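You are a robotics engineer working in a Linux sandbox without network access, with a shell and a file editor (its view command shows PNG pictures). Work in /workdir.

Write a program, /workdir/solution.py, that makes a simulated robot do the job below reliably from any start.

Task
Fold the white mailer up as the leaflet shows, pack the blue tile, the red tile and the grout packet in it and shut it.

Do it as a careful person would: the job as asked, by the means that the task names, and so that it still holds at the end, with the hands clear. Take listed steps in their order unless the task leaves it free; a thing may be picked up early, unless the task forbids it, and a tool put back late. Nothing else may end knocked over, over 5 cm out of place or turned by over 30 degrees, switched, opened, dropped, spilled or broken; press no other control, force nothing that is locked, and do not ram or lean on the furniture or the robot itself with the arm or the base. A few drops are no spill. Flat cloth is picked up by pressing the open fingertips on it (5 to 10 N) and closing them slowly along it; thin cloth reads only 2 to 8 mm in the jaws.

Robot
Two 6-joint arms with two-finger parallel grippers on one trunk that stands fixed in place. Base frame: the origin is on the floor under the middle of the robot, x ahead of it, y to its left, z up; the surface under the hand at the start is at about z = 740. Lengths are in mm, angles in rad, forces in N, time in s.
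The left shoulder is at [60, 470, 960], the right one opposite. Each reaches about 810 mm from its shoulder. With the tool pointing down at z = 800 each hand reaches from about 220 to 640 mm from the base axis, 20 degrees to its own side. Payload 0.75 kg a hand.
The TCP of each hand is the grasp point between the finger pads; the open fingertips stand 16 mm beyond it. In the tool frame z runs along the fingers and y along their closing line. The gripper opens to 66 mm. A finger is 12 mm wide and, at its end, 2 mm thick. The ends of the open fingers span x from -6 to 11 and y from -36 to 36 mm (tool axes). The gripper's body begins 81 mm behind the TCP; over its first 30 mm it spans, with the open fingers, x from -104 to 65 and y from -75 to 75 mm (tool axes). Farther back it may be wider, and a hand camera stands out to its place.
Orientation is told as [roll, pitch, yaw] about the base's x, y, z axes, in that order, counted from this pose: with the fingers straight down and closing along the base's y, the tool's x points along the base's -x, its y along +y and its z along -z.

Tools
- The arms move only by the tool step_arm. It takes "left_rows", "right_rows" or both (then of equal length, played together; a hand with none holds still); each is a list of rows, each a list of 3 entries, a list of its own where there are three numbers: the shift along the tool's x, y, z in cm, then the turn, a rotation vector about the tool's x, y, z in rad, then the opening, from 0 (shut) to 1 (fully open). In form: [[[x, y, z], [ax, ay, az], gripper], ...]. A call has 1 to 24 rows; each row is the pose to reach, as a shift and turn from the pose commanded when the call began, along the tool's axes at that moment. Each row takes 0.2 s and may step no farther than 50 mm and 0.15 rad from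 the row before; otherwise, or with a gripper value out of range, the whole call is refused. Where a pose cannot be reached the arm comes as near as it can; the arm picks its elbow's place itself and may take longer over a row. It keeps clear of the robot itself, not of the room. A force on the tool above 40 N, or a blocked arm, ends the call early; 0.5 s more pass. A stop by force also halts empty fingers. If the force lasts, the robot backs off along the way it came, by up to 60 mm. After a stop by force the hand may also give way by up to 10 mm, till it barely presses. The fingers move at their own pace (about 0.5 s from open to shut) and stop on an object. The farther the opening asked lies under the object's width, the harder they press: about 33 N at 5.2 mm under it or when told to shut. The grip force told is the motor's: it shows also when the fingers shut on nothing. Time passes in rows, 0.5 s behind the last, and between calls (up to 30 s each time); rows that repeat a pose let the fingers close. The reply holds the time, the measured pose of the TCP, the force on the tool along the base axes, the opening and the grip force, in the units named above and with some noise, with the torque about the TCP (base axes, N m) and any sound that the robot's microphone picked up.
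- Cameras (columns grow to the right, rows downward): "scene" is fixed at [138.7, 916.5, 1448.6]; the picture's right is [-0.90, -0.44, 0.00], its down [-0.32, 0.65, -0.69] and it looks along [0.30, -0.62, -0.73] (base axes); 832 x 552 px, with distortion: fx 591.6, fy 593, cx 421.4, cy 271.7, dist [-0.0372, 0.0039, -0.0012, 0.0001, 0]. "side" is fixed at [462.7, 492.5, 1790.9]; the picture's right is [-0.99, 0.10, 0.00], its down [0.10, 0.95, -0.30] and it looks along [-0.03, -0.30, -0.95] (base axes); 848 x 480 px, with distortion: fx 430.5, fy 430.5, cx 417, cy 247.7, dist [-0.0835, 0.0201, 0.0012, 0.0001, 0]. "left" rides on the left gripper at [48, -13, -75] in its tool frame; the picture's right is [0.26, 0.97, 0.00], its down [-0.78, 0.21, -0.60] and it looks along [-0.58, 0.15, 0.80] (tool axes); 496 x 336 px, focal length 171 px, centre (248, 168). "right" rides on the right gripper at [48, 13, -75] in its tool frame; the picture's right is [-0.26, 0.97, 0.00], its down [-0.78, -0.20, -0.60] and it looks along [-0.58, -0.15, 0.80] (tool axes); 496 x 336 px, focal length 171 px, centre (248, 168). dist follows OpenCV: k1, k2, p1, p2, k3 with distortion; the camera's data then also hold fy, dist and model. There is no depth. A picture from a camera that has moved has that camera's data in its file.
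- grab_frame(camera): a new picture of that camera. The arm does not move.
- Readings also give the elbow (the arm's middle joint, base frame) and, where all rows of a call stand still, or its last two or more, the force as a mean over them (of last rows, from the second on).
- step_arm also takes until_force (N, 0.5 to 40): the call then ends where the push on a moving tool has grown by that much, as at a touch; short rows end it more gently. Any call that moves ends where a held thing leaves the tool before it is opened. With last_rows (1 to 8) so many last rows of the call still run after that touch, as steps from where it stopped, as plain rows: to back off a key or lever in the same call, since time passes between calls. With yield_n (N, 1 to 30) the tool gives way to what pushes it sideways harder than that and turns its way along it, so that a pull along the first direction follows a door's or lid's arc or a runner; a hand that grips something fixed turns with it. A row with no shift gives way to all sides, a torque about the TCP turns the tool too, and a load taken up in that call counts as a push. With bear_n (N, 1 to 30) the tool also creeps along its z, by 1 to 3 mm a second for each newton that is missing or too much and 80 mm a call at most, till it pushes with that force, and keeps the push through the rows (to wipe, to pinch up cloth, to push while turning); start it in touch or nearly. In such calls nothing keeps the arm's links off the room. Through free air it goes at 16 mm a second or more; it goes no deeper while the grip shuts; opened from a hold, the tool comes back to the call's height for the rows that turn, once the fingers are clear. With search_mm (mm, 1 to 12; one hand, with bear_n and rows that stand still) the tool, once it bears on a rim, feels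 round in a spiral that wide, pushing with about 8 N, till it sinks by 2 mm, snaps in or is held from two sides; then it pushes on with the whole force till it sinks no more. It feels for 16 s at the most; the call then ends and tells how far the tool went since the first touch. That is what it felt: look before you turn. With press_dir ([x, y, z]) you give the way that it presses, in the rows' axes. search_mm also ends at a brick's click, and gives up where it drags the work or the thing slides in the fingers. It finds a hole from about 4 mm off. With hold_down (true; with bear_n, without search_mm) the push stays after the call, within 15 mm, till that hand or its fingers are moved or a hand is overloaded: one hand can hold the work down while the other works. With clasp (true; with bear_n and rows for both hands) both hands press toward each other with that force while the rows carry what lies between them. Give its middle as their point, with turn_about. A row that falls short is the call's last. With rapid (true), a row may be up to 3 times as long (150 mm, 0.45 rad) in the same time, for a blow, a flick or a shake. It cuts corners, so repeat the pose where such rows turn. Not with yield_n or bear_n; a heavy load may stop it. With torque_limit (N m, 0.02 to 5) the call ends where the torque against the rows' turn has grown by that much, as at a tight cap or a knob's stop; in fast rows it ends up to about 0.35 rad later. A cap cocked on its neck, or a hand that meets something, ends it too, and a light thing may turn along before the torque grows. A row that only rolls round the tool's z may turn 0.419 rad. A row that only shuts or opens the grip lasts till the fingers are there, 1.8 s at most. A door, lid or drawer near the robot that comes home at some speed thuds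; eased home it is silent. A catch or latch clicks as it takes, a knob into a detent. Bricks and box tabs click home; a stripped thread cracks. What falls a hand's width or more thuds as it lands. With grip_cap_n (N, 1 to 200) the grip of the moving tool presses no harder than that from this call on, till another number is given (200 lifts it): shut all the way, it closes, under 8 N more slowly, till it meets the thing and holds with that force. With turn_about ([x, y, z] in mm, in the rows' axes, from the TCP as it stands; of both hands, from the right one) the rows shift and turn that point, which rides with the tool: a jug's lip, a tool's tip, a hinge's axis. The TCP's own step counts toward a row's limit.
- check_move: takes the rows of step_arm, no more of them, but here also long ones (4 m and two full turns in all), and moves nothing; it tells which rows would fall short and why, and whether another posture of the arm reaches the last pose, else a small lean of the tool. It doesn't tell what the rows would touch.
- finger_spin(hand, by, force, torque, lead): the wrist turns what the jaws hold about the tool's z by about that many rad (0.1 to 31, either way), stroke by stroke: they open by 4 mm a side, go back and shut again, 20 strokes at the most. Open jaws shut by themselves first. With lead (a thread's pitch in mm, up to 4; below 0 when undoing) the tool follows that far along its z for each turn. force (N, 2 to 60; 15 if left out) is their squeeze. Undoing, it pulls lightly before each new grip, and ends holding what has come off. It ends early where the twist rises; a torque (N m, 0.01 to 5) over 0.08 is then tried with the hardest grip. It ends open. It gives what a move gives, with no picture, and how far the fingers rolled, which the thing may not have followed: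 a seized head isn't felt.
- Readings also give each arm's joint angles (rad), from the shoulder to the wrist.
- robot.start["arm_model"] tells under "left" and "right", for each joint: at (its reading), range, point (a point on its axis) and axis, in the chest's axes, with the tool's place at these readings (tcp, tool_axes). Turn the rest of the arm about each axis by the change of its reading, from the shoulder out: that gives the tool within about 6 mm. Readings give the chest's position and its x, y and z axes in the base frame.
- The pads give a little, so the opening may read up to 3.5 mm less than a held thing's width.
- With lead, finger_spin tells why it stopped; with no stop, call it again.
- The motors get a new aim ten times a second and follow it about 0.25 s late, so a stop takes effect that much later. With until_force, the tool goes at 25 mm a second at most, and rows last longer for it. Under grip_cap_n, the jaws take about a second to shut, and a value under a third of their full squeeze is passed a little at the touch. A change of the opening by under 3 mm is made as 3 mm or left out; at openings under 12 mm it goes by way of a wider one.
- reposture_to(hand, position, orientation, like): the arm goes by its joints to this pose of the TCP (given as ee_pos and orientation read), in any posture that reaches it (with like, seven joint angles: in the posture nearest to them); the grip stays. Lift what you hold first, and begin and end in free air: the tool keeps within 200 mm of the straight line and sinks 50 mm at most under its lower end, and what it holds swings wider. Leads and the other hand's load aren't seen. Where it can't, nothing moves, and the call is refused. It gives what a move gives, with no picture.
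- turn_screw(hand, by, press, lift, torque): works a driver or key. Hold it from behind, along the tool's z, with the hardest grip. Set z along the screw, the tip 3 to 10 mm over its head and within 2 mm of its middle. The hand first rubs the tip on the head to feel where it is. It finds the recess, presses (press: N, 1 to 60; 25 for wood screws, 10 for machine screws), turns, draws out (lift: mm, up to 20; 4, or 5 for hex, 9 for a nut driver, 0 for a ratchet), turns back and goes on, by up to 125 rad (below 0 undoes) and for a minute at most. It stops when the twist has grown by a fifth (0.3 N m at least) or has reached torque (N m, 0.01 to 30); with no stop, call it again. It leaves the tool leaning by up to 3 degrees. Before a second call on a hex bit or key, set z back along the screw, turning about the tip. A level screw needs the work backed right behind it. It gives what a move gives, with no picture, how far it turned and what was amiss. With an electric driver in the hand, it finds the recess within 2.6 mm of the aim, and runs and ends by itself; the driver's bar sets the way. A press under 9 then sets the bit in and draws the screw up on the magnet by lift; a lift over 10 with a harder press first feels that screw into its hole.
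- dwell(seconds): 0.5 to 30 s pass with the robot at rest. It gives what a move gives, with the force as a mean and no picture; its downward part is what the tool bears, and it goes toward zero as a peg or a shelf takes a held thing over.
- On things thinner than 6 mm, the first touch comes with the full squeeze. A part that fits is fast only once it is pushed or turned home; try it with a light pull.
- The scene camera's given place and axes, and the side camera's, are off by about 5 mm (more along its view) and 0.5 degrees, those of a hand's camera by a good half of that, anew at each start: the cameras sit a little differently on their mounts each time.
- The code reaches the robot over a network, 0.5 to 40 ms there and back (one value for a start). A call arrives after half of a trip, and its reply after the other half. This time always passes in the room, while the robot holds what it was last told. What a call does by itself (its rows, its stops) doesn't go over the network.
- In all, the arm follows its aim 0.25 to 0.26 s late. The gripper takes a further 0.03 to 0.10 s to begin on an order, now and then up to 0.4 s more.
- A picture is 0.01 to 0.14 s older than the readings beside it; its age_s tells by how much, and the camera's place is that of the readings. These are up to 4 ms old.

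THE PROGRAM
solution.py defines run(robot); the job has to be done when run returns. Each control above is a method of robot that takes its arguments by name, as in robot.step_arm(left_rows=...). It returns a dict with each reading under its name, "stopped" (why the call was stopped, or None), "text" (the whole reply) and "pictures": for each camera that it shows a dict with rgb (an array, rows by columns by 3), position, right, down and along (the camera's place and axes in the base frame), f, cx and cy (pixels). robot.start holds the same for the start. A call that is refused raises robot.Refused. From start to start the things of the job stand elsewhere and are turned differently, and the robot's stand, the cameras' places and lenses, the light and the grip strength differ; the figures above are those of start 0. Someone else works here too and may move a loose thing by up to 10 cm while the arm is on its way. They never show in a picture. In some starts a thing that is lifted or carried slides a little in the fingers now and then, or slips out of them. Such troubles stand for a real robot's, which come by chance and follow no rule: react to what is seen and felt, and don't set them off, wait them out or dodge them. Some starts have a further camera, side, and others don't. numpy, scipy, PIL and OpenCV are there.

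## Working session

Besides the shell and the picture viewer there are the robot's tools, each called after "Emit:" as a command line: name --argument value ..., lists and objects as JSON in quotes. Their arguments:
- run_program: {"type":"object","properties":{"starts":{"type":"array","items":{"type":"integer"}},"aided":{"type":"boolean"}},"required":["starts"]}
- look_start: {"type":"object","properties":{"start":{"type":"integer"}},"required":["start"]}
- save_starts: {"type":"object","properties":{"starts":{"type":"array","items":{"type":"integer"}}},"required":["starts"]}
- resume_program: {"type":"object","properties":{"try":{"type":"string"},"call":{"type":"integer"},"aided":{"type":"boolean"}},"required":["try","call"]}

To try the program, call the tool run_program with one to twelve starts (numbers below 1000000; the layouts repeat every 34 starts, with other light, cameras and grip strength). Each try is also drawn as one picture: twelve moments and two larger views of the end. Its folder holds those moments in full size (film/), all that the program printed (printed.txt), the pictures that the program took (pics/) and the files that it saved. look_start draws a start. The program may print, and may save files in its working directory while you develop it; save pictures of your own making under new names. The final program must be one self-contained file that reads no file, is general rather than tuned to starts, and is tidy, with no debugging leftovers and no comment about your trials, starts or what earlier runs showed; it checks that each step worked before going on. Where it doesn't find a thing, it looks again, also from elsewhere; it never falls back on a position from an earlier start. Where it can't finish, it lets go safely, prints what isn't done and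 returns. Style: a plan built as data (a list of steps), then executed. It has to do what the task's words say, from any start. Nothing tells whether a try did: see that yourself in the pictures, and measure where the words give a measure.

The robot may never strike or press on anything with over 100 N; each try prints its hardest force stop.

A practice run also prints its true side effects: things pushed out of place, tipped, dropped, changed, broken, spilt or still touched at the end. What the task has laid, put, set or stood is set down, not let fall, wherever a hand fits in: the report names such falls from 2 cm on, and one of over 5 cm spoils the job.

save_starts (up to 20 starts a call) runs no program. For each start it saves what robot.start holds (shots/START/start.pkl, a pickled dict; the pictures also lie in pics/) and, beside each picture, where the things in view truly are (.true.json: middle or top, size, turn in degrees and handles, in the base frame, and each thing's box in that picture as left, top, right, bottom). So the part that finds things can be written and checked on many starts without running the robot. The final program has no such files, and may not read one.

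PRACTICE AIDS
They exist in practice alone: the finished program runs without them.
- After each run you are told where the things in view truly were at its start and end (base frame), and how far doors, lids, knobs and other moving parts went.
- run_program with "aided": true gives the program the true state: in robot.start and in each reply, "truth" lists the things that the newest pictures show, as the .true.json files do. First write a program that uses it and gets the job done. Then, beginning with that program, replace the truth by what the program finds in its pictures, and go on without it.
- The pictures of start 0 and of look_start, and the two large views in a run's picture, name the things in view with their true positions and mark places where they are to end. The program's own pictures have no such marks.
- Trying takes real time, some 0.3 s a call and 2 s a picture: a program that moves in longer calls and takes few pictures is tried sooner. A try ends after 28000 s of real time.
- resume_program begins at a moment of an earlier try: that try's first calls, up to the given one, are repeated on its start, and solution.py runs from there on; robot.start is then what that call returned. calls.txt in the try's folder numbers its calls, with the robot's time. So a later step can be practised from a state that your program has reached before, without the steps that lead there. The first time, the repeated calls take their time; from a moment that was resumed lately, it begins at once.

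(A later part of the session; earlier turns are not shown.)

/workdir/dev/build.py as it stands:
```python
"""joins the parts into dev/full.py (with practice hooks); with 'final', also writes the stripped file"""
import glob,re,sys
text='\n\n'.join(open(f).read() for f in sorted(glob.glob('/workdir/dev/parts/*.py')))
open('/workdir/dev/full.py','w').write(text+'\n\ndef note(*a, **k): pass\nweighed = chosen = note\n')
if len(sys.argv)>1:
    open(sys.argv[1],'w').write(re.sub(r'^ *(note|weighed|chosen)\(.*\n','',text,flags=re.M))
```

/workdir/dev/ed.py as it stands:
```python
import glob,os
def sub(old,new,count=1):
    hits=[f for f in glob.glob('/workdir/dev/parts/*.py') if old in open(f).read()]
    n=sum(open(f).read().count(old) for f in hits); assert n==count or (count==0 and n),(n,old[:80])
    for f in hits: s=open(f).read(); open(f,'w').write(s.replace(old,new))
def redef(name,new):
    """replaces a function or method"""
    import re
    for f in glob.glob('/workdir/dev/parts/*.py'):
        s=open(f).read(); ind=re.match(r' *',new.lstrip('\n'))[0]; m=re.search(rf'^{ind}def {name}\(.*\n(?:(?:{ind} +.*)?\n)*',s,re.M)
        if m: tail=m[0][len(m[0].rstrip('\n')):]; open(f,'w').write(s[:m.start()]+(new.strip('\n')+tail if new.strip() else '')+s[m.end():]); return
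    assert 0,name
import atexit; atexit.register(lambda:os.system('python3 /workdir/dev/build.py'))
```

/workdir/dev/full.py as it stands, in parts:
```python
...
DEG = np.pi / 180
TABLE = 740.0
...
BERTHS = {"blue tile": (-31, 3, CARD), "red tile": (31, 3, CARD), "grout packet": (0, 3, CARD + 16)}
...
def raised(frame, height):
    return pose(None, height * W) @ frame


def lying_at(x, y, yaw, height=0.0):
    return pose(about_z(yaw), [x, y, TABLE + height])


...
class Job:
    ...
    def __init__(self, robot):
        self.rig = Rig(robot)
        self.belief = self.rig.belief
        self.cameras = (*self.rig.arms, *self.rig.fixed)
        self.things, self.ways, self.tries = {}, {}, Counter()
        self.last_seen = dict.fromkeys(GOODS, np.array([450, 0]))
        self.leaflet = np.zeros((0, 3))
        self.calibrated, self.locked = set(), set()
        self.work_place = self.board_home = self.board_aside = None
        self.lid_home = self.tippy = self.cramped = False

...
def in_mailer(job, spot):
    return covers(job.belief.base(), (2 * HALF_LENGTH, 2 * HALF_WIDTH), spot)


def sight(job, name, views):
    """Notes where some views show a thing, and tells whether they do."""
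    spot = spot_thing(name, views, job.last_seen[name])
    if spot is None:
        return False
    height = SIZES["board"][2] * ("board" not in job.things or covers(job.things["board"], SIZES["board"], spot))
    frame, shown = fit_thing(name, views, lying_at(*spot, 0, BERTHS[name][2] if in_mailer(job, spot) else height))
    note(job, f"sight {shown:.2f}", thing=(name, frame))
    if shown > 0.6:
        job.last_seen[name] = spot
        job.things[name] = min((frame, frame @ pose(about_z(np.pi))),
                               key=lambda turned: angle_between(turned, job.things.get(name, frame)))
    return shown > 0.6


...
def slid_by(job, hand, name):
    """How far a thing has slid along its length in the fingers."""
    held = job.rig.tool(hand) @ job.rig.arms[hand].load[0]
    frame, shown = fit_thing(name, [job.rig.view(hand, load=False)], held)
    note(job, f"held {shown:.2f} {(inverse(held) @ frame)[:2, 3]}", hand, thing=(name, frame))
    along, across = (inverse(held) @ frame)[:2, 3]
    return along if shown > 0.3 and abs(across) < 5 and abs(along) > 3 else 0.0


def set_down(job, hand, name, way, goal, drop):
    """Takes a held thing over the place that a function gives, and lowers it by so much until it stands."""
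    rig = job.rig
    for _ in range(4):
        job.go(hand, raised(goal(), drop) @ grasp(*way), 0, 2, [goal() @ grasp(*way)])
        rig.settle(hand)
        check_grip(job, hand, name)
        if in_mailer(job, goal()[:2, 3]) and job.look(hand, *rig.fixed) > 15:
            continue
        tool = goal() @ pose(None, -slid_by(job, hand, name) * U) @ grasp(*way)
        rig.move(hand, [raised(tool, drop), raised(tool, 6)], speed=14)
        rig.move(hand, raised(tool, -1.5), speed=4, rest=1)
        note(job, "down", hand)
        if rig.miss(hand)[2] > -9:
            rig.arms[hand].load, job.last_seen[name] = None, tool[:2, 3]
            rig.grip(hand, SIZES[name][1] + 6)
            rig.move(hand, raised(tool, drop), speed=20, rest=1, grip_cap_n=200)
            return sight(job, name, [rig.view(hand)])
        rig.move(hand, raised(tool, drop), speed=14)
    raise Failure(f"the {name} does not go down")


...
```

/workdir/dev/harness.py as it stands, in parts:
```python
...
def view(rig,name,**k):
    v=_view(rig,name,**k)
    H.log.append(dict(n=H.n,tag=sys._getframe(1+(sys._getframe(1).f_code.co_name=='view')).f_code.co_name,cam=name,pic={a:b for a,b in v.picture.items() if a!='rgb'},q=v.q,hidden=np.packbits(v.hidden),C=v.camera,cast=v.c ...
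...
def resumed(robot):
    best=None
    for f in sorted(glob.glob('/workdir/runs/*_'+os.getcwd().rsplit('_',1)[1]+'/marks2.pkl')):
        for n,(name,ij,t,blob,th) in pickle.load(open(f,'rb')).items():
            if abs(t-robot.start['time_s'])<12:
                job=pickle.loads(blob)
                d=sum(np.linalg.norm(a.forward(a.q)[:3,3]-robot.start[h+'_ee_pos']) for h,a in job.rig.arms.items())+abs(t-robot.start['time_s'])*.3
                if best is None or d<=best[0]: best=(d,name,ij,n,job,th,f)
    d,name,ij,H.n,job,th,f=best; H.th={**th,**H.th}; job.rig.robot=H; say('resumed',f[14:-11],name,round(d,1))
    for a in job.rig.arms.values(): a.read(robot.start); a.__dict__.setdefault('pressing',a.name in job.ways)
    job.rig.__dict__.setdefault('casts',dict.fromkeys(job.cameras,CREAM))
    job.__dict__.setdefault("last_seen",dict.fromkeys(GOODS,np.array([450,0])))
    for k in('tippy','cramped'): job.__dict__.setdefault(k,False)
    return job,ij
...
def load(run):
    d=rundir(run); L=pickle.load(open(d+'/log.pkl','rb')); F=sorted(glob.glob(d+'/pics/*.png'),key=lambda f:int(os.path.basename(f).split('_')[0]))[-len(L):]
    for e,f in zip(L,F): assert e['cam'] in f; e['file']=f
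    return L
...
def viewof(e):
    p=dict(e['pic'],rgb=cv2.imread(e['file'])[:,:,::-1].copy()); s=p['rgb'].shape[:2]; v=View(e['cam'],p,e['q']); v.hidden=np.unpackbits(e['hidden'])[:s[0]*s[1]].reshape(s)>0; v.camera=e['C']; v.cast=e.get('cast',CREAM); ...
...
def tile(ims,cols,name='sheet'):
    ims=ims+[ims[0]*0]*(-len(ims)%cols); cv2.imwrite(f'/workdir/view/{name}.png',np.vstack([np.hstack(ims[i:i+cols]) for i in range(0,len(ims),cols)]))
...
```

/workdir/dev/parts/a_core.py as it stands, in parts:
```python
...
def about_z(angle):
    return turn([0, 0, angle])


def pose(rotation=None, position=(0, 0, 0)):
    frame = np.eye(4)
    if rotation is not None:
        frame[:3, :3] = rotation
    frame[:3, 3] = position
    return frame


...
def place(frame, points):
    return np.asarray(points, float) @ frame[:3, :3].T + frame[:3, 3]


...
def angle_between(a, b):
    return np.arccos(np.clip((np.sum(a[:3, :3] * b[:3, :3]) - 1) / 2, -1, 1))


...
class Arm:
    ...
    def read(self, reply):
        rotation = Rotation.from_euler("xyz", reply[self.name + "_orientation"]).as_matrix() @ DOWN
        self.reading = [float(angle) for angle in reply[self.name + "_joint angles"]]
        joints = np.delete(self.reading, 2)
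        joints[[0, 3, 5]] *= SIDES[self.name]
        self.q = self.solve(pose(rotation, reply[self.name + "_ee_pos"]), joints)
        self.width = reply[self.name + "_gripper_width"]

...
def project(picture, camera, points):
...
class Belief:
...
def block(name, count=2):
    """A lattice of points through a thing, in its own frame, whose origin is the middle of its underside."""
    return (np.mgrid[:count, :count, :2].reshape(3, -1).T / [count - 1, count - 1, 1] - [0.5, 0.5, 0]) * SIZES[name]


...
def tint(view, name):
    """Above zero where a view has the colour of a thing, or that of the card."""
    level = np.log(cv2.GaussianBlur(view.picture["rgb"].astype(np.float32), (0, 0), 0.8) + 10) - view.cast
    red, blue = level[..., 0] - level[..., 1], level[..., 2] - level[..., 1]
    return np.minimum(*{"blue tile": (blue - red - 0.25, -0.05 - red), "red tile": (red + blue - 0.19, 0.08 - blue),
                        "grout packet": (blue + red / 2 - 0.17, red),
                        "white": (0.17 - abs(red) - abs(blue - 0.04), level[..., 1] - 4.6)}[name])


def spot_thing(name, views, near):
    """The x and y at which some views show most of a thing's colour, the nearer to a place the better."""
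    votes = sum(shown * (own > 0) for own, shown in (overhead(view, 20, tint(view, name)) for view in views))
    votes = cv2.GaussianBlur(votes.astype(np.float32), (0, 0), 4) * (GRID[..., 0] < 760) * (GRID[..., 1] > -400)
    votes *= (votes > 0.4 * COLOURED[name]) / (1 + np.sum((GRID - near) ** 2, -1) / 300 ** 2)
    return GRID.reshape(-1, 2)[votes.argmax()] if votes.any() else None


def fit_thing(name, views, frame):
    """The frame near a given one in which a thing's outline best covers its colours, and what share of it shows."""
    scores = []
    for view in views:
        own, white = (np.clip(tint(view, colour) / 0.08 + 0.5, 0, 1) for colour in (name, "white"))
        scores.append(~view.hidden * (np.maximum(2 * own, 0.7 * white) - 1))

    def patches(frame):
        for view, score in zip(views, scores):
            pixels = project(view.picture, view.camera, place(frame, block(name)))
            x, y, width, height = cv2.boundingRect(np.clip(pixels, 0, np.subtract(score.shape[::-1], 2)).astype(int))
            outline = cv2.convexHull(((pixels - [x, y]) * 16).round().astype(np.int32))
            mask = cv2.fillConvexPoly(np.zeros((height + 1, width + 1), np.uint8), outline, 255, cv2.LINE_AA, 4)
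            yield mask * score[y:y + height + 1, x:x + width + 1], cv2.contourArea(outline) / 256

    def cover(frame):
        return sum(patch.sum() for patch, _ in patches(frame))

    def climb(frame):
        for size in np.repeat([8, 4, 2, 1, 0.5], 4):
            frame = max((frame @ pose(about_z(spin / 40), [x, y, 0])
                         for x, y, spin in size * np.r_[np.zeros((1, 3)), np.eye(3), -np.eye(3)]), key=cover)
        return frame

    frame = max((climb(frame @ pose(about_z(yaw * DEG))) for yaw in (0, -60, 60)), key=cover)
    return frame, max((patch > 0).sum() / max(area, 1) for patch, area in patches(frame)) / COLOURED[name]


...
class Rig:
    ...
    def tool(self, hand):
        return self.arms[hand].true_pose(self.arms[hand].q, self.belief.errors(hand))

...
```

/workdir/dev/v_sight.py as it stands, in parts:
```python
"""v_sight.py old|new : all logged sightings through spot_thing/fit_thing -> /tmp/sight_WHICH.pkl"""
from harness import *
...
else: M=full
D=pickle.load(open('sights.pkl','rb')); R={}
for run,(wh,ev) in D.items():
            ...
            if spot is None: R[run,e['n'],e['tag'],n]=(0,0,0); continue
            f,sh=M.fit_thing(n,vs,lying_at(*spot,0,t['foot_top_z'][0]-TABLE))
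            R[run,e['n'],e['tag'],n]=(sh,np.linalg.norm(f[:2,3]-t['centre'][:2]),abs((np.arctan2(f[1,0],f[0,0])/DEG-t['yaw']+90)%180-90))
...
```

```bash
cd /workdir/dev; python3 - <<'E'
s=open('v_sight.py').read()
s=s.replace("D=pickle","""if os.environ.get('SUB'):
    import inspect; src=inspect.getsource(full.tint); a,b=os.environ['SUB'].split('|'); assert a in src; exec(src.replace(a,b),full.__dict__)
GOODS=[n for n in GOODS if os.environ.get('ONLY','') in n]
D=pickle""")
open('v_sight.py','w').write(s)
E
ONLY=grout SUB='blue + red / 2 - 0.17, red)|blue + red / 2 - 0.21, red)' python3 v_sight.py a & ONLY=grout SUB='blue + red / 2 - 0.17, red)|blue - 0.14, red-0.03)' python3 v_sight.py b; wait
python3 - <<'E'
import pickle
for w in 'new','a','b':
    R=pickle.load(open(f'/tmp/sight_{w}.pkl','rb'))
    print(w,[(k[0],k[1],k[3][:3],round(v[0],2),int(v[1])) for k,v in R.items() if (v[0]<.6 or v[1]>12) and (w!='new' or 'tile' in k[3])][:24])
E
```

```text
a find_things grou 246 missed 4 share [ 66.  96. 120.] err [4.4 6.7 9.2] yaw [1.2 4.3 6.9]
a pick_up grou 71 missed 2 share [ 54.  98. 112.] err [3.6 5.9 8.4] yaw [0.4 0.9 4.6]
a set_down grou 61 missed 4 share [ 25.  93. 114.] err [ 5.3 23.8 53.5] yaw [ 1.1 32.4 34.4]
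b find_things grou 246 missed 4 share [ 89.  93. 133.] err [4.  6.8 9.1] yaw [ 1.4  4.4 10. ]
b pick_up grou 71 missed 2 share [ 58. 102. 116.] err [3.5 5.7 8.4] yaw [0.4 0.8 4.6]
b set_down grou 61 missed 1 share [101. 104. 114.] err [3.5 5.4 7.4] yaw [0.4 1.  2. ]
new [('072:4', 382, 'blu', np.float64(0.62), 15), ('080:3093', 36, 'blu', np.float64(0.41), 4), ('080:3093', 388, 'blu', np.float64(0.41), 3), ('081:4095', 37, 'blu', np.float64(0.47), 2), ('081:4095', 377, 'blu', np.float64(0.41), 2), ('082:5103', 419, 'blu', np.float64(0.45), 4), ('082:5104', 430, 'red', np.float64(0.06), 7), ('082:5107', 39, 'red', np.float64(0.32), 8), ('082:5107', 47, 'red', np.float64(0.47), 5), ('082:5107', 64, 'red', np.float64(0.32), 9), ('082:5107', 72, 'red', np.float64(0.46), 5), ('082:5107', 89, 'red', np.float64(0.32), 9), ('082:5107', 97, 'red', np.float64(0.48), 5), ('082:5107', 114, 'red', np.float64(0.32), 8), ('082:5107', 122, 'red', np.float64(0.42), 4), ('082:5107', 139, 'red', np.float64(0.32), 9), ('082:5107', 147, 'red', np.float64(0.43), 4)]
a [('072:10', 543, 'gro', np.float64(1.38), 22), ('072:2', 476, 'gro', np.float64(1.43), 30), ('072:6', 492, 'gro', np.float64(0.29), 37), ('072:6', 498, 'gro', np.float64(0.3), 36), ('072:7', 503, 'gro', np.float64(1.45), 19), ('073:11', 472, 'gro', np.float64(1.29), 18), ('073:14', 469, 'gro', np.float64(1.34), 35), ('076:1023', 477, 'gro', np.float64(1.34), 20), ('076:1029', 36, 'gro', np.float64(0.4), 27), ('076:1029', 373, 'gro', np.float64(0.31), 24), ('076:1029', 418, 'gro', np.float64(0.31), 29), ('076:1029', 461, 'gro', np.float64(0.34), 28), ('076:1035', 451, 'gro', np.float64(1.34), 17), ('076:1038', 490, 'gro', np.float64(0.23), 73), ('076:1039', 479, 'gro', np.float64(1.2), 18), ('076:1042', 453, 'gro', np.float64(1.42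), 17), ('076:1043', 489, 'gro', np.float64(1.39), 18), ('076:1044', 492, 'gro', np.float64(1.45), 20), ('080:3065', 540, 'gro', np.float64(1.46), 22), ('080:3093', 509, 'gro', np.float64(1.27), 19), ('081:4096', 497, 'gro', np.float64(1.38), 14), ('081:4110', 487, 'gro', np.float64(1.45), 33), ('081:4111', 708, 'gro', np.float64(1.35), 23), ('081:4112', 468, 'gro', np.float64(1.04), 20)]
b [('072:6', 492, 'gro', np.float64(0.31), 36), ('072:6', 498, 'gro', np.float64(0.31), 36), ('076:1029', 36, 'gro', np.float64(0.41), 25), ('076:1029', 373, 'gro', np.float64(0.4), 25), ('076:1029', 418, 'gro', np.float64(0.37), 29), ('076:1029', 461, 'gro', np.float64(0.41), 25), ('082:3061', 477, 'gro', np.float64(0.37), 38)]
```

```bash
cd /workdir/dev; cat > e1.py <<'E'
from ed import *
sub('(blue + red / 2 - 0.17, red)','(blue - 0.14, red - 0.03)')
E
PYTHONPATH=. python3 e1.py
cat > v_one.py <<'E'
from harness import *
D=pickle.load(open('sights.pkl','rb')); ims=[]
for a in sys.argv[2:]:
    run,c=a.rsplit(':',1); wh,ev=D[run]; es=[es for es in ev if es[-1]['n']==int(c)][0]; vs=[viewof(x) for x in es]; n=[g for g in GOODS if sys.argv[1] in g][0]; t=es[-1]['th'][n]
    for v in vs: v.cast=np.float32([wh[v.name][0],0,wh[v.name][1]])
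    spot=spot_thing(n,vs,np.array(t['centre'][:2])); f,sh=fit_thing(n,vs,lying_at(*spot,0,t['foot_top_z'][0]-TABLE)); print(a,spot,t['centre'],sh)
    for v in vs:
        P=project(v.picture,v.camera,place(f,block(n))); c=P.mean(0); r=np.ptp(P,axis=0).max()
        own,white=(np.clip(tint(v,k)/.08+.5,0,1) for k in(n,'white')); sc=~v.hidden*(np.maximum(2*own,.7*white)-1)
        M=np.array([[1,0,r-c[0]],[0,1,r-c[1]]])*120/r
        for im in v.picture['rgb'][:,:,::-1].copy(),cv2.cvtColor((sc*127+128).astype(np.uint8),cv2.COLOR_GRAY2BGR):
            im=cv2.warpAffine(im,M,(240,240)); cv2.polylines(im,[cv2.convexHull((P@M[:,:2].T+M[:,2]).astype(np.int32))],True,(0,255,0)); ims.append(im)
tile(ims,6)
E
python3 v_one.py grout 076:1029:36 072:6:492 082:3061:477
```

```text
076:1029:36 [ 392. -100.] [375.0, -126.0, 758.0] 0.4090154363325992
072:6:492 [592.  68.] [607.0, 55.0, 758.0] 0.3104266311989206
082:3061:477 [320. -32.] [316.0, -4.0, 749.0] 0.3726712618672319
```

View /workdir/view/sheet.png

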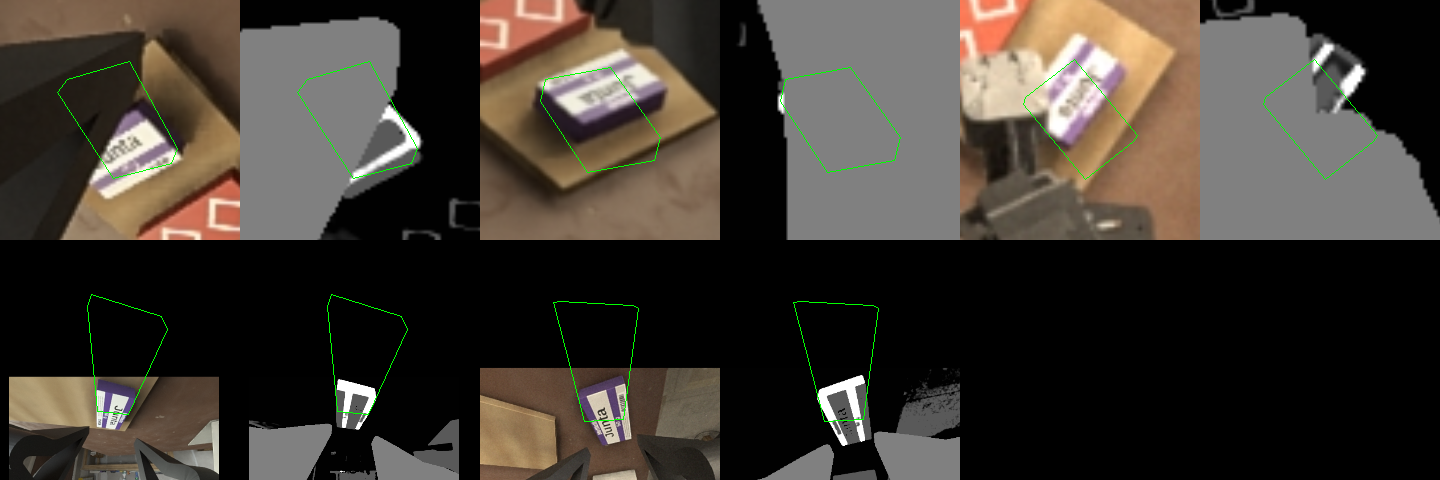

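```bash
cd /workdir/dev; cat > e1.py <<'E'
from ed import *
sub('''def fit_thing(name, views, frame):
    """The frame near a given one in which''','''def fit_thing(name, views, guesses):
    """The frame near one of some in which''')
sub('''max((climb(frame @ pose(about_z(yaw * DEG))) for yaw in (0, -60, 60)), key=cover)''','''max(map(climb, guesses), key=cover)''')
sub('''[job.rig.view(hand, load=False)], held)''','''[job.rig.view(hand, load=False)], [held])''')
sub('''    frame, shown = fit_thing(name, views, lying_at(*spot, 0, BERTHS[name][2] if in_mailer(job, spot) else height))
''','''    height = BERTHS[name][2] if in_mailer(job, spot) else height
    guesses = [lying_at(*spot, yaw * DEG, height) for yaw in (0, -60, 60)]
    frame, shown = fit_thing(name, views, [*guesses, raised(last, TABLE + height - last[2, 3])])
''')
sub('''    spot = spot_thing(name, views, job.last_seen[name])
''','''    last = job.last_seen[name]
    spot = spot_thing(name, views, last[:2, 3])
''')
sub('''        job.last_seen[name] = spot
        job.things[name] = min((frame, frame @ pose(about_z(np.pi))),
                               key=lambda turned: angle_between(turned, job.things.get(name, frame)))
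''','''        job.things[name] = job.last_seen[name] = min((frame, frame @ pose(about_z(np.pi))),
                                                     key=partial(angle_between, job.things.get(name, last)))
''')
sub('dict.fromkeys(GOODS, np.array([450, 0]))','dict.fromkeys(GOODS, lying_at(450, 0, 0))')
sub('job.last_seen[name] = None, tool[:2, 3]','job.last_seen[name] = None, goal()')
E
PYTHONPATH=. python3 e1.py
python3 - <<'E'
s=open('harness.py').read()
s=s.replace("""    job.__dict__.setdefault("last_seen",dict.fromkeys(GOODS,np.array([450,0])))""","""    job.last_seen={n:(s if np.ndim(s:=job.__dict__.get('last_seen',{}).get(n,[450,0]))==2 else lying_at(*s,0)) for n in GOODS}""")
open('harness.py','w').write(s)
s=open('v_sight.py').read()
s=s.replace("M.fit_thing(n,vs,lying_at(*spot,0,t['foot_top_z'][0]-TABLE))","M.fit_thing(n,vs,[lying_at(*w,t['foot_top_z'][0]-TABLE) for w in [(*spot,a*DEG) for a in(0,-60,60)]+[(450,0,0) if es is ev[0] else np.r_[t['centre'][:2],t['yaw']*DEG]+np.random.normal(size=3)*[5,5,.07]]])")
open('v_sight.py','w').write(s)
E
ONLY=grout python3 v_sight.py a & ONLY=tile python3 v_sight.py b; wait; cd ..; grep -n "PRINT\|^  >" runs/082_start5106/log.txt | cut -c1-220 | head -30
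```

```text
a find_things grou 246 missed 4 share [ 89.  93. 133.] err [4.1 6.8 9.1] yaw [ 1.4  4.4 10. ]
a pick_up grou 71 missed 0 share [102. 102. 117.] err [3.5 6.1 8.4] yaw [0.3 0.7 4.7]
a set_down grou 61 missed 0 share [102. 104. 114.] err [3.5 5.5 7.5] yaw [0.4 1.  1.7]
b find_things blue 148 missed 5 share [ 45.  86. 103.] err [4.6 7.9 8.9] yaw [0.7 1.9 3.7]
b find_things red  199 missed 10 share [ 36.  94. 112.] err [3.7 6.4 9.1] yaw [0.6 2.2 4.4]
b pick_up blue 86 missed 0 share [ 90. 100. 102.] err [3.2 5.6 8.8] yaw [0.3 0.7 1.1]
b pick_up red  80 missed 1 share [ 83. 102. 106.] err [3.7 6.2 9. ] yaw [0.3 0.8 1.1]
b set_down blue 69 missed 0 share [ 94. 100. 102.] err [3.5 5.7 7.6] yaw [0.3 0.7 1.4]
b set_down red  71 missed 0 share [ 80. 106. 109.] err [3.8 5.6 7.7] yaw [0.3 0.8 1.1]
16:  > 58 stopped in row 16 (left hand): the force on the tool passed its limit at 40 N (the readings are from after the stop); the commanded pose is now the me
71:179 PRINT Could not crease the front wall: the left hand has no room to work @roomiest:1194 < approach:1201 < raise_wall:1535 < crease_wall:1545 | 
75:186 PRINT Could not crease the front wall: the left hand has no room to work @roomiest:1194 < approach:1201 < raise_wall:1535 < crease_wall:1545 | 
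125:  > 322 heard: click, click
156:  > 400 heard: click, click
173:437 PRINT Could not pack the blue tile: stopped in row 5 (right hand): the held thing left the tool (injected) @send:958 < play:934 < travel:1028 < go:1212 < set_down:2186 < carry:2209 < relay:2247 < pack:2269 | 
209:  > 537 heard: thud
210:539 PRINT Could not pack the grout packet: stopped in row 10 (left hand): the held thing left the tool (injected) @send:958 < play:934 < travel:1028 < go:1212 < set_down:2186 < carry:2209 < relay:2247 < pack:2269 | 
```

```bash
cd /workdir/dev; ONLY=red SUB='(red + blue - 0.19, 0.08 - blue)|(red + 1.5 * blue - 0.13, 0.08 - blue)' python3 v_sight.py a & ONLY=blue SUB='(blue - red - 0.25, -0.05 - red)|(blue - red - 0.21, -0.05 - red)' python3 v_sight.py b; wait; cd ..; sed -n 8,22p runs/082_start5106/log.txt | cut -c1-200;  sed -n 58,90p runs/082_start5106/log.txt | cut -c1-200
```

```text
b find_things blue 148 missed 5 share [ 48.  99. 108.] err [4.5 7.6 8.9] yaw [0.7 1.8 3. ]
b pick_up blue 86 missed 0 share [ 92. 102. 104.] err [3.3 5.6 8.8] yaw [0.3 0.7 1.1]
b set_down blue 69 missed 0 share [ 96. 102. 104.] err [3.5 5.6 7.6] yaw [0.2 0.7 1.1]
a find_things red  199 missed 0 share [ 76. 100. 116.] err [4.2 6.7 9.6] yaw [0.9 3.4 5.1]
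a pick_up red  80 missed 1 share [ 84. 103. 107.] err [3.6 6.3 9. ] yaw [0.3 0.7 1.3]
a set_down red  71 missed 0 share [ 82. 107. 111.] err [3.8 5.5 7.3] yaw [0.3 0.7 1.1]
38 MARK survey t=71 real 60
44 pushed L [333 193   2] miss [0.1 2.9 2. ] g 66.0 F [-11 -15   3] | 
49 sight 0.86 blue 502 -79 749 -37 | err 7 -2 0 yaw -1 tilt 0
49 sight 1.04 red  554 -11 749 -35 | err 7 -1 0 yaw 1 tilt 0
49 sight 1.23 grou 608 54 749 -43 | err 8 -3 0 yaw -2 tilt 0
49 MARK push_board_aside t=84 real 71
51 look l 154/157  d~5,-1 | 
57 felt 739.25 741.33 nipped 739.74 741.48 L [-121  -87    1] miss [-0.5 -1.4 -1. ] g 57.6 F [ 3 -5 21] | 
  > 58 stopped in row 16 (left hand): the force on the tool passed its limit at 40 N (the readings are from after the stop); the commanded pose is now the me
61 tipped L [-115  -87   21] miss [-0.7  2.3  4.7] g 57.6 F [ 1  3 -8] | lfe=14
64 look ls 437/437 lfe:14  | 
67 look l 234/245   | 
73 under L [-125  -92   18] miss [0.4 1.6 0.5] g 31.5 F [-7  5 -7] | 
76 grip L [-124  -90   25] miss [ 0.3 -0.1  0.7] g 1.2 F [ 5 -3  7] | lfe=36 y=394
80 look lsi 677/684 lfe:76  | lfe=76
159 look l 150/158 rbe:73  | rbe=73
159 MARK fold_ear right back t=264 real 280
159 MARK pin_blank t=264 real 280
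162 look l 212/246   | 
168 felt 740.45 742.10 nipped 740.63 741.95 L [121 -70   1] miss [-0.1 -1.7 -1.9] g 56.1 F [-2 -1 15] | 
170 tipped L [120 -70  15] miss [-2.2 -2.3 -3.3] g 51.3 F [ 2 -1  5] | rfe=27
172 look l 177/196 rfe:16  | rfe=16
175 look l 63/80   | 
177 most L [ 38 -90  30] miss [-1.2  1.5 -1.5] g 39.9 F [2 1 5] | rfe=144
179 look l 105/133 rfe:72  | rfe=74
179 MARK fold_ear right front t=311 real 343
179 MARK pin_blank t=311 real 343
179 chose 0 None
179 PRINT Could not crease the front wall: the left hand has no room to work @roomiest:1194 < approach:1201 < raise_wall:1535 < crease_wall:1545 | 
186 look lrsi 1310/1410 F:0 B:0 L:-0 T:-0 ro:0 ri:0 rw:0 rfe:73 rbe:72 lo:0 li:-0 lw:0 lfe:74 lbe:74  | 
186 MARK pin_blank t=324 real 388
186 chose 0 None
186 PRINT Could not crease the front wall: the left hand has no room to work @roomiest:1194 < approach:1201 < raise_wall:1535 < crease_wall:1545 | 
195 look lrsi 1350/1460 F:-0 B:-0 L:0 T:-0 ro:0 ri:0 rw:0 rfe:76 rbe:72 lo:0 li:-0 lw:0 lfe:75 lbe:75  | 
197 look r 270/280   | 
200 pinned R [204   4   3] miss [ 1.3 -3.5 -1.5] g 66.0 F [ 4 -3 24] | 
200 MARK pin_blank t=383 real 470
200 chose 0 (-30, -1, -6)
202 look l 231/244   | 
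206 most L [-103  -90   51] miss [-0.2  0.8 -0.2] g 0.9 F [ 1  8 -6] | F=26
210 look lr 333/354 F:23  | F=23
210 MARK crease_wall front 55 t=398 real 495
210 MARK pin_blank t=398 real 495
212 look l 168/184   | 
217 most L [-103   84   54] miss [ 0.4 -1.8 -0.6] g 0.9 F [ 0 -7  1] | B=32
221 look lr 275/298 B:25  | B=24
221 MARK crease_wall back 70 t=417 real 525
221 MARK pin_blank t=417 real 525
```

```bash
cd /workdir/dev; cat parts/d_walls.py
```

```text
# ---------------------------------------------------------- ears and walls

EAR_LENGTH, EAR_PRESS = 57.2, 13.0
UPRIGHT = {"front": 90, "back": 90}
EAR_SPOTS = np.array([88, 78, 100, 72])
RIGHT_EARS = ["right front ear", "right back ear"]
# A hold across both right ears: the hand's tilt, and how much deeper the front ear lies under its finger.
EarHold = namedtuple("EarHold", "tilt skew")


def sprung_back(angle):
    """Where a crease comes to rest after it has been bent so far."""
    return 0.55 * (angle - 8)


def slope_of(job, name):
    return np.arccos(np.clip(job.local(name)[2, 2], -1, 1)) / DEG


def pinned(job):
    return job.ways.get("right") == "pin" and job.rig.arms["right"].pressing


def pin_blank(job):
    """Pins the blank's right end to the table with the right hand."""
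    rig, corner = job.rig, [7.8, 0, 16]

    def tool(way, height):
        tilt, u, bearing = way
        return job.at([u, 0, height], slant(tilt, compass(180 + bearing)), compass(270 + bearing), corner)

    if pinned(job):
        return
    ways = [(tilt, u, bearing) for tilt, u in ((50, 205), (42, 215), (33, 222)) for bearing in (0, -12)]
    way = job.approach("right", ways, lambda way: [(tool(way, 40), {}), (tool(way, 0), {})], OPEN, NAMES, enough=8)
    rig.move("right", tool(way, 1), speed=8)
    for push in (8, 18):
        rig.move("right", tool(way, 1), push=-push * W)
    note(job, "pinned", "right", point=corner)
    if place(rig.tool("right"), corner)[2] > TABLE + 5:
        raise Failure("the right hand does not get down to the blank")
    job.ways["right"] = "pin"


def tip_flap(job, name, radius, spots, most):
    """Stands one fingertip on a flat flap's crease, nips its edge with the other and tips it up."""
    rig, hinge = job.rig, PANELS[name][1][0]
    s, span = np.sign(hinge), min(radius, 61)
    last, least = (most, 5) if radius > span else (0.6 * most, 10)

    def tool(way, angle, height=0.0, roll=0.0):
        v, spin = way
        lift = turn(-s * angle * DEG * V)
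        return job.at([hinge - s, v, height] + lift @ [s * radius, 0, 0], slant(angle + level + roll, s * U),
                      spin * s * U, pad(span, spin))

    def feel(roll, finger):
        rig.move("left", tool(way, 0, -1.5 + max(roll, 0), roll), push=-4 * W, rest=1)
        return place(rig.tool("left"), pad(OPEN, finger * way[1]))[2]

    held = pinned(job)
    inward = -3 * s * job.belief.base()[:3, 0] if held else -4 * W
    for push in (5, 7, 6, 7, 8, 6):
        if slope_of(job, name) > least:
            return
        level = -1.3
        way = job.approach("left", product(job.in_turn(name, spots), (1, -1)), lambda way: [
            (tool(way, *key), {}) for key in ((0, 45), (0, 0), (most, 0))], OPEN, job.lying(), enough=8)
        rig.move("left", [tool(way, 0, 10, -2), tool(way, 0, 0, -2)], speed=6)
        table, card = feel(-2, 1), feel(2, -1)
        level = -np.clip(card - table - 0.1, 0.3, 2.7) / OPEN / DEG
        rig.move("left", tool(way, 0, -1.2), push=-4 * W)
        for force in (-4 * W, inward - push * W):
            rig.move("left", tool(way, 0, -1.2), span - 3, push=force)
        note(job, f"felt {table:.2f} {card:.2f} nipped %.2f %.2f" % tuple(place(rig.tool("left"), pad(rig.arms["left"].width, finger * way[1]))[2] for finger in (1, -1)))
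        with suppress(Failure):
            rig.move("left", [tool(way, a, -1.2) for a in np.r_[steps(0, most, 5), steps(most, last, 5)[1:]]],
                     span - 9, push=inward - push * W, grip_cap_n=8 if held else 5, carrying=True)
        note(job, "tipped", cam="left")
        rig.move("left", raised(rig.aimed("left"), 45), OPEN, 15, rest=1, grip_cap_n=200)
        job.expect({name: sprung_back(most)})
        job.belief.expect_at(*where_mailer(job), 2 if held else 12)
        job.look("left", *rig.fixed[:0 if held else 1], measure=[name])
    if slope_of(job, name) <= least:
        raise Failure(f"the {name} did not come up")


def swing_flap(job, name, length, options, most, gap, overlap):
    """Puts one finger behind a flap's raised edge and swings it over; gives the hand's pose for any angle."""
    hinge, axis = (np.r_[v, 0] for v in PANELS[name][1:3])
    out, first = unit(hinge), job.angle(name)

    def tool(way, angle, clear=0.0, height=0.0):
        tilt, leans, spot, spin = way
        lie = turn(max(angle, 84 - tilt) * DEG * axis) @ out
        bite = np.interp(angle, [60, 90], [min(length * np.sin(first * DEG) - 2.3, 12), 12])
        edge = place(job.local(name, {name: angle}), hinge + length * out + spot * abs(axis) - CARD / 2 * W)
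        return job.at(edge + (clear - np.interp(angle, [25, 70], [overlap, 0])) * out + height * W - bite * lie,
                      turn(np.interp(angle, [30, 60], leans) * DEG * abs(out)) @ slant(tilt, -out),
                      spin * out, pad(gap, spin))

    way = job.approach("left", options, lambda way: [
        (tool(way, first, 9, 40), {})] + [(tool(way, angle), {name: angle}) for angle in steps(first, most, 30)],
        gap, job.lying(name), enough=8)
    first = job.angle(name)
    job.rig.move("left", [tool(way, first, 9)] + [tool(way, a) for a in steps(first, max(first, 48), 6)], speed=8)
    job.rig.move("left", [tool(way, a) for a in steps(max(first, 48), most, 8)])
    note(job, "most")
    return partial(tool, way)


def fold_ear(job, side, end):
    """Bends an ear far over, so that it stays standing."""
    ear, spots, rest = f"{side} {end} ear", ENDS[end] * EAR_SPOTS, sprung_back(142)
    for overlap in (3.5, 5.5, 7):
        tip_flap(job, ear, EAR_LENGTH, spots, 42)
        options = product((12, 6), ((0, 0), (-12, 0), (-20, 0)), spots, (1, -1))
        tool = swing_flap(job, ear, EAR_LENGTH, options, 146, 40, overlap)
        job.rig.move("left", [tool(a) for a in steps(146, rest - 5, 8)] + [tool(rest - 5, 8), tool(rest - 5, 8, 35)],
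                     speed=15, rest=1)
        job.expect({ear: rest})
        job.look("left", measure=[ear])
        if bent(job, ear, 64):
            return
    raise Failure(f"the {ear} does not stand")


def bent(job, crease, least):
    return job.angle(crease) >= least


def raise_wall(job, end, most):
    """Raises the front or back wall by its left ear; one that is raised only part way is let back down."""
    rig, e, ear = job.rig, ENDS[end], f"left {end} ear"

    def tool(way, wall, flap, out=0):
        bias, spin, _ = way
        frame = job.local(ear, {end: wall, ear: flap})
        return job.at(place(frame, [-127, e * 108, 0]), frame[:3, :3] @ compass(-e * (most - 32 + bias)),
                      spin * frame[:3, 2], TIP + out * W)

    def keys(way):
        first, free = job.angle(end), job.angle(ear)
        if most < 85:
            return np.array([(first, free), (most, free + way[2]), (sprung_back(most), free)])
        return np.array([(first, free), (np.clip(first + 15, 60, 80), 90), (most, 95 + way[2])])

    def path(way):
        first, middle, last = keys(way)
        return [(tool(way, *first, 40), {})] + [(tool(way, *key), {end: key[0], ear: key[1]}) for key in np.r_[
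            np.linspace(first, middle, 4), np.linspace(middle, last, 3)[1:]]]

    options = product((0, -7, 7, -14, 14, -22, -30), (1, -1), (0, -6, 6, 12))
    way = job.approach("left", options, path, 24, [ear], enough=15)
    rig.move("left", tool(way, *keys(way)[0]), speed=10)
    rig.grip("left", 0)
    job.tippy |= end == "back"
    rig.move("left", [tool(way, *key) for key in between(keys(way), 5)])
    note(job, "most", cam="right")
    job.expect(dict(zip((end, ear), keys(way)[-1])))


def crease_wall(job, end, most):
    raise_wall(job, end, most)
    job.rig.grip("left", 24)
    job.back_off("left", 40)
    job.look("left", "right", measure=[end])


def on_ears(job, way, canted=0.0, height=0.0, inward=0.0):
    """The pose and opening in which a hand's fingers lie across the right ears' top edges."""
    tilt, skew = way
    front, back = (place(job.local(f"right {end} ear", UPRIGHT), [117, e * 125.9, 0]) for end, e in ENDS.items())
    depths, s = np.array([14 + skew, 14]), np.sign(tilt)
    touches = np.c_[7.8 + 0.2 * depths, [0, 0], 16 - depths]
    span = np.sqrt(np.sum((back - front) ** 2 - (touches[1] - touches[0]) ** 2))
    opening = span - (1.2 + 0.27 * depths).sum()
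    touches[:, 1] = (opening / 2 + 1.2 + 0.27 * depths) * [s, -s]
    inside = hand_pose(np.eye(4), touches[0], touches[1] - touches[0], W, np.zeros(3))
    cant = turn(canted * DEG * U)
    across = job.at(front + [-inward, 0, height], cant @ (back - front), cant @ slant(tilt, -U), np.zeros(3))
    return across @ inverse(inside), min(opening, OPEN)


def stand_front_wall(job):
    """The left hand swings the front wall up and holds it until a right finger bears on its ear."""
    rig, options = job.rig, product((12, 5, -2), ((0, 0), (0, 20), (-15, 0)), (-35, -55), (1, -1))
    upright = inverse(job.belief.base()) @ swing_flap(job, "front", HEIGHT, options, 94, OPEN, 3)(94)
    spin = -np.sign(upright[1, 1])
    for opening in (14, 0):
        rig.move("left", job.at(place(upright, pad(OPEN, spin)), slant(6, -V), -spin * V, pad(opening, spin)),
                 opening, 8, rest=1)
    job.back_off("right", 10, 15)
    job.expect({"front": 92, "left front ear": 88, "left outer": job.angle("left outer") - 6})
    job.look("left", "right", measure=["front"])
    if not bent(job, "front", 80):
        raise Failure("the front wall did not come up")
    tow(job)
    way = job.roomiest("right", product((62, 55, 58, 68), (18, 12, 24)), lambda way: [
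        (on_ears(job, way, 22, 30)[0], {}), (on_ears(job, way, 22)[0], UPRIGHT),
        (on_ears(job, way, 0, 0, 12)[0], UPRIGHT)], 62, RIGHT_EARS)
    job.go("right", *on_ears(job, way, 22, 30), 2, [on_ears(job, way)[0]])
    job.look("right")
    rig.move("right", [on_ears(job, way, 22)], speed=6)
    rig.move("right", [on_ears(job, way, 22)], push=-8 * W)
    note(job, "pressed", "right", "right")
    rig.grip("left", 24)
    job.back_off("left", 40)
    job.look("left", "right", measure=["front"])
    if not bent(job, "front", 80):
        raise Failure("the front wall does not stay up")
    job.ways["right"] = EarHold(*way)


def stand_back_wall(job):
    """The left hand raises the back wall, and the right hand's other finger comes down on its ear."""
    rig, way = job.rig, job.ways["right"]
    raise_wall(job, "back", 91)
    rig.move("right", [on_ears(job, way, a) for a in steps(22, 0, 3)], push=-8 * W)
    for push in (EAR_PRESS, 0.8 * EAR_PRESS):
        with suppress(Failure):
            rig.move("right", [on_ears(job, way)], push=-push * W)
            rig.move("right", [on_ears(job, way, inward=12)], speed=4, push=-push * W)
            break
    note(job, "in", "right", "right")
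    rig.grip("left", 20)
    job.back_off("left", 40)
    job.expect({"left back ear": 88, "right front ear": 97, "right back ear": 105, "left outer": None} | UPRIGHT)
    job.look(measure=[*ENDS, "left outer"])


def walls_held(job):
    return (isinstance(job.ways.get("right"), EarHold) and job.rig.arms["right"].pressing
            and all(bent(job, end, 82) for end in ENDS) and bent(job, "left outer", 30))


def walls_up(job):
    return "left" in job.locked or walls_held(job)


def lay_lid_back(job):
    """Bends the lid away, so that it leaves room over the box."""
    first, most = job.angle("lid"), -85

    def tool(way, angle, clear=0):
        closing, tilt = way
        return job.at(place(job.local("lid", {"lid": angle}), [-30, 225, 2 + clear]),
                      slant(np.interp(angle, [-60, 0], [15, tilt]), V), compass(closing))

    way = job.approach("left", product((180, 0, 90, 270), (42, 55)), lambda way: [(tool(way, first, 15), {})] + [
        (tool(way, a), {"lid": a}) for a in steps(first, most, 30)], 0, ["lid"])
    job.rig.move("left", [tool(way, a) for a in np.r_[steps(first, most, 6), steps(most, 0.4 * most, 5)]])
    job.back_off("left", 40)
    job.expect({"lid": most / 2})
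    job.look("left", *job.rig.fixed, measure=["lid"])


def lid_back(job):
    return "left" in job.locked or job.angle("lid") < -25
```

```bash
cd /workdir/dev; cat > e1.py <<'E'
from ed import *
sub('''    return np.minimum(*{"blue tile": (blue - red - 0.25, -0.05 - red), "red tile": (red + blue - 0.19, 0.08 - blue),
''','''    return np.minimum(*{"blue tile": (blue - red - 0.23, -0.05 - red),
                        "red tile": (red + 1.4 * blue - 0.15, 0.08 - blue),
''')
E
PYTHONPATH=. python3 e1.py; cat redo.py; grep -h "chose" ../runs/07[2-9]*/log.txt ../runs/08*/log.txt | wc -l;  grep -A4 "chose" ../runs/07[3-9]*/log.txt ../runs/08*/log.txt | grep -v look | grep -A1 chose | grep -v "^--" | cut -c9-90 | head -70
```

```text
"""goes on blind from a mark of a run: redo.py RUN:START CALL"""
from dry import *
def diagnose():
    travel=Rig.travel
    def told(self,hand,target,opening=None,points=np.zeros((0,3)),rest=0,then=()):
        try: return travel(self,hand,target,opening,points,rest,then)
        except Failure:
            arm=self.arms[hand]; o=arm.opening if opening is None else opening; Bi=inverse(self.belief.base()); P=np.r_[points,self.cloud(OTHER[hand])]; goal=self.posture(hand,[target,*then])[0]
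            def tell(tag,q):
                g=[self.gap(hand,q,o,p[None]) for p in P[::2]]; p=P[::2][np.argmin(g)]; T=arm.true_pose(q,self.belief.errors(hand))
                print(tag,q,'tip',place(Bi@T,TIP).round(),'gap %.0f none %.0f'%(min(g),self.gap(hand,q,o,P[:0])),'box',place(Bi,p).round(),'tool',place(inverse(T),p).round())
            tell('from',arm.aim)
            if goal is not None:
                tell('to',goal[0])
                for rows in list(self.routes(hand,target,goal[0]))[::3]: k=np.argmin([self.gap(hand,q,o,P) for q in rows]); tell(f' {k}/{len(rows)}',rows[k])
            raise
    Rig.travel=told
if __name__=='__main__':
    d=rundir(sys.argv[1]); n=int(d.rsplit('start',1)[1]); M=marks(sys.argv[1]); k=max(k for k in M if k<=int(sys.argv[2])); name,ij,t,blob,th=M[k]; job=pickle.loads(blob); job.true=dict(job.things); print(k,name); exec(os.environ.get('DO',''))
    m=blind(n%34); m.A=copy.deepcopy(job.rig.arms); diagnose()
    for h,a in job.rig.arms.items(): m.put(h,a.forward(a.q),a.q); m.C[h]=a.command
    m.r['time_s']=t; m.start=dict(m.r); os.makedirs('/tmp/dry',exist_ok=True); os.chdir('/tmp/dry')
    def resumed(robot): job.rig.robot=harness.H; return job,ij
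    harness.resumed=resumed; session(m,pics=0,fails=int(os.environ.get('FAILS',0)),choices=1,stop=os.environ.get('STOP','?')); os.system('grep -E "chose|MARK|PRINT|File|END" log.txt | tail -%s | cut -c1-200'%os.environ.get('N',6))
39
073_start11/log.txt:376 chose 3 (-1, 12, 0)
073_start11/log.txt-378 sight 0.93 blue 442 -164 749 54 | err -1 -0 0 yaw -1 tilt 
076_start1023/log.txt:36 chose 2 (-72, 1)
076_start1023/log.txt-44 felt 739.50 741.61 nipped 739.70 741.44 L [-122  -72    1
080_start3061/log.txt:279 chose 1 (0, -1)
080_start3061/log.txt-283 floor L [-2  5  1] miss [1.8 0.2 0.5] g 0.0 F [ 1  5 14]
080_start3061/log.txt:327 chose 0 None
080_start3061/log.txt-327 PRINT Could not stand the walls up: the left hand has no
080_start3061/log.txt:377 chose 0 None
080_start3061/log.txt-377 PRINT Could not stand the walls up: the left hand has no
080_start3061/log.txt:424 chose 0 None
080_start3061/log.txt-424 PRINT Could not stand the walls up: the left hand has no
080_start3061/log.txt:474 chose 0 None
080_start3061/log.txt-474 PRINT Could not stand the walls up: the left hand has no
080_start3061/log.txt:521 chose 0 None
080_start3061/log.txt-521 PRINT Could not stand the walls up: the left hand has no
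080_start3064/log.txt:540 chose 3 (-1, 32, 12)
080_start3064/log.txt-545 taken L [75 27 74] miss [1.8 0.8 0.8] g 65.7 F [-3 -7  4
080_start3090/log.txt:295 chose 2 (-35, -1)
080_start3090/log.txt-299 floor L [-36   5   1] miss [ 1.2 -0.4  0.5] g 0.0 F [-1 
080_start3090/log.txt:341 chose 0 None
080_start3090/log.txt-341 PRINT Could not stand the walls up: the left hand has no
080_start3090/log.txt:391 chose 0 None
080_start3090/log.txt-391 PRINT Could not stand the walls up: the left hand has no
080_start3090/log.txt:438 chose 0 None
080_start3090/log.txt-438 PRINT Could not stand the walls up: the left hand has no
080_start3090/log.txt:492 chose 0 None
080_start3090/log.txt-492 PRINT Could not stand the walls up: the left hand has no
080_start3090/log.txt:539 chose 0 None
080_start3090/log.txt-539 PRINT Could not stand the walls up: the left hand has no
081_start3061/log.txt:278 chose 1 (0, -1)
081_start3061/log.txt-282 floor L [-1  4  1] miss [1.4 0.6 1. ] g 0.0 F [ 1  3 14]
081_start3061/log.txt:324 chose 0 None
081_start3061/log.txt-324 PRINT Could not stand the walls up: the left hand has no
081_start3061/log.txt:378 chose 0 None
081_start3061/log.txt-378 PRINT Could not stand the walls up: the left hand has no
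081_start3061/log.txt:425 chose 0 None
081_start3061/log.txt-425 PRINT Could not stand the walls up: the left hand has no
081_start3061/log.txt:479 chose 0 None
081_start3061/log.txt-479 PRINT Could not stand the walls up: the left hand has no
081_start3061/log.txt:522 chose 0 None
081_start3061/log.txt-522 PRINT Could not stand the walls up: the left hand has no
081_start4111/log.txt:278 chose 0 None
081_start4111/log.txt-287 LOST lrsi 258/1366 F:53 B:31 L:-16 T:5 ro:64 ri:1 rw:28 
081_start4111/log.txt:330 chose 0 None
081_start4111/log.txt-350 under L [99 55 51] miss [0.3 1.1 0.3] g 31.9 F [ 5  6 -6
081_start4111/log.txt:367 chose 0 None
081_start4111/log.txt-367 PRINT Could not crease the right back ear: the right han
082_start3062/log.txt:563 chose 0 None
082_start3062/log.txt-563 PRINT Could not slide the mailer between the hands: the 
082_start3062/log.txt:573 chose 0 None
082_start3062/log.txt-573 PRINT Could not slide the mailer between the hands: the 
082_start3062/log.txt:583 chose 0 None
082_start3062/log.txt-583 PRINT Could not slide the mailer between the hands: the 
082_start3062/log.txt:593 chose 0 None
082_start3062/log.txt-593 PRINT Could not slide the mailer between the hands: the 
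082_start3062/log.txt:603 chose 0 None
082_start3062/log.txt-603 PRINT Could not slide the mailer between the hands: the 
082_start5103/log.txt:36 chose 2 (-72, 1)
082_start5103/log.txt-44 felt 739.35 741.39 nipped 739.39 741.20 L [-122  -72    0
082_start5106/log.txt:179 chose 0 None
082_start5106/log.txt-179 PRINT Could not crease the front wall: the left hand has
082_start5106/log.txt:186 chose 0 None
082_start5106/log.txt-186 PRINT Could not crease the front wall: the left hand has
082_start5106/log.txt:200 chose 0 (-30, -1, -6)
082_start5106/log.txt-206 most L [-103  -90   51] miss [-0.2  0.8 -0.2] g 0.9 F [ 
082_start5106/log.txt:263 chose 1 (-2, (-15, 0), -55, -1)
082_start5106/log.txt-268 most L [-55 -27  54] miss [-0.4  2.5  1.3] g 66.0 F [-4 
```

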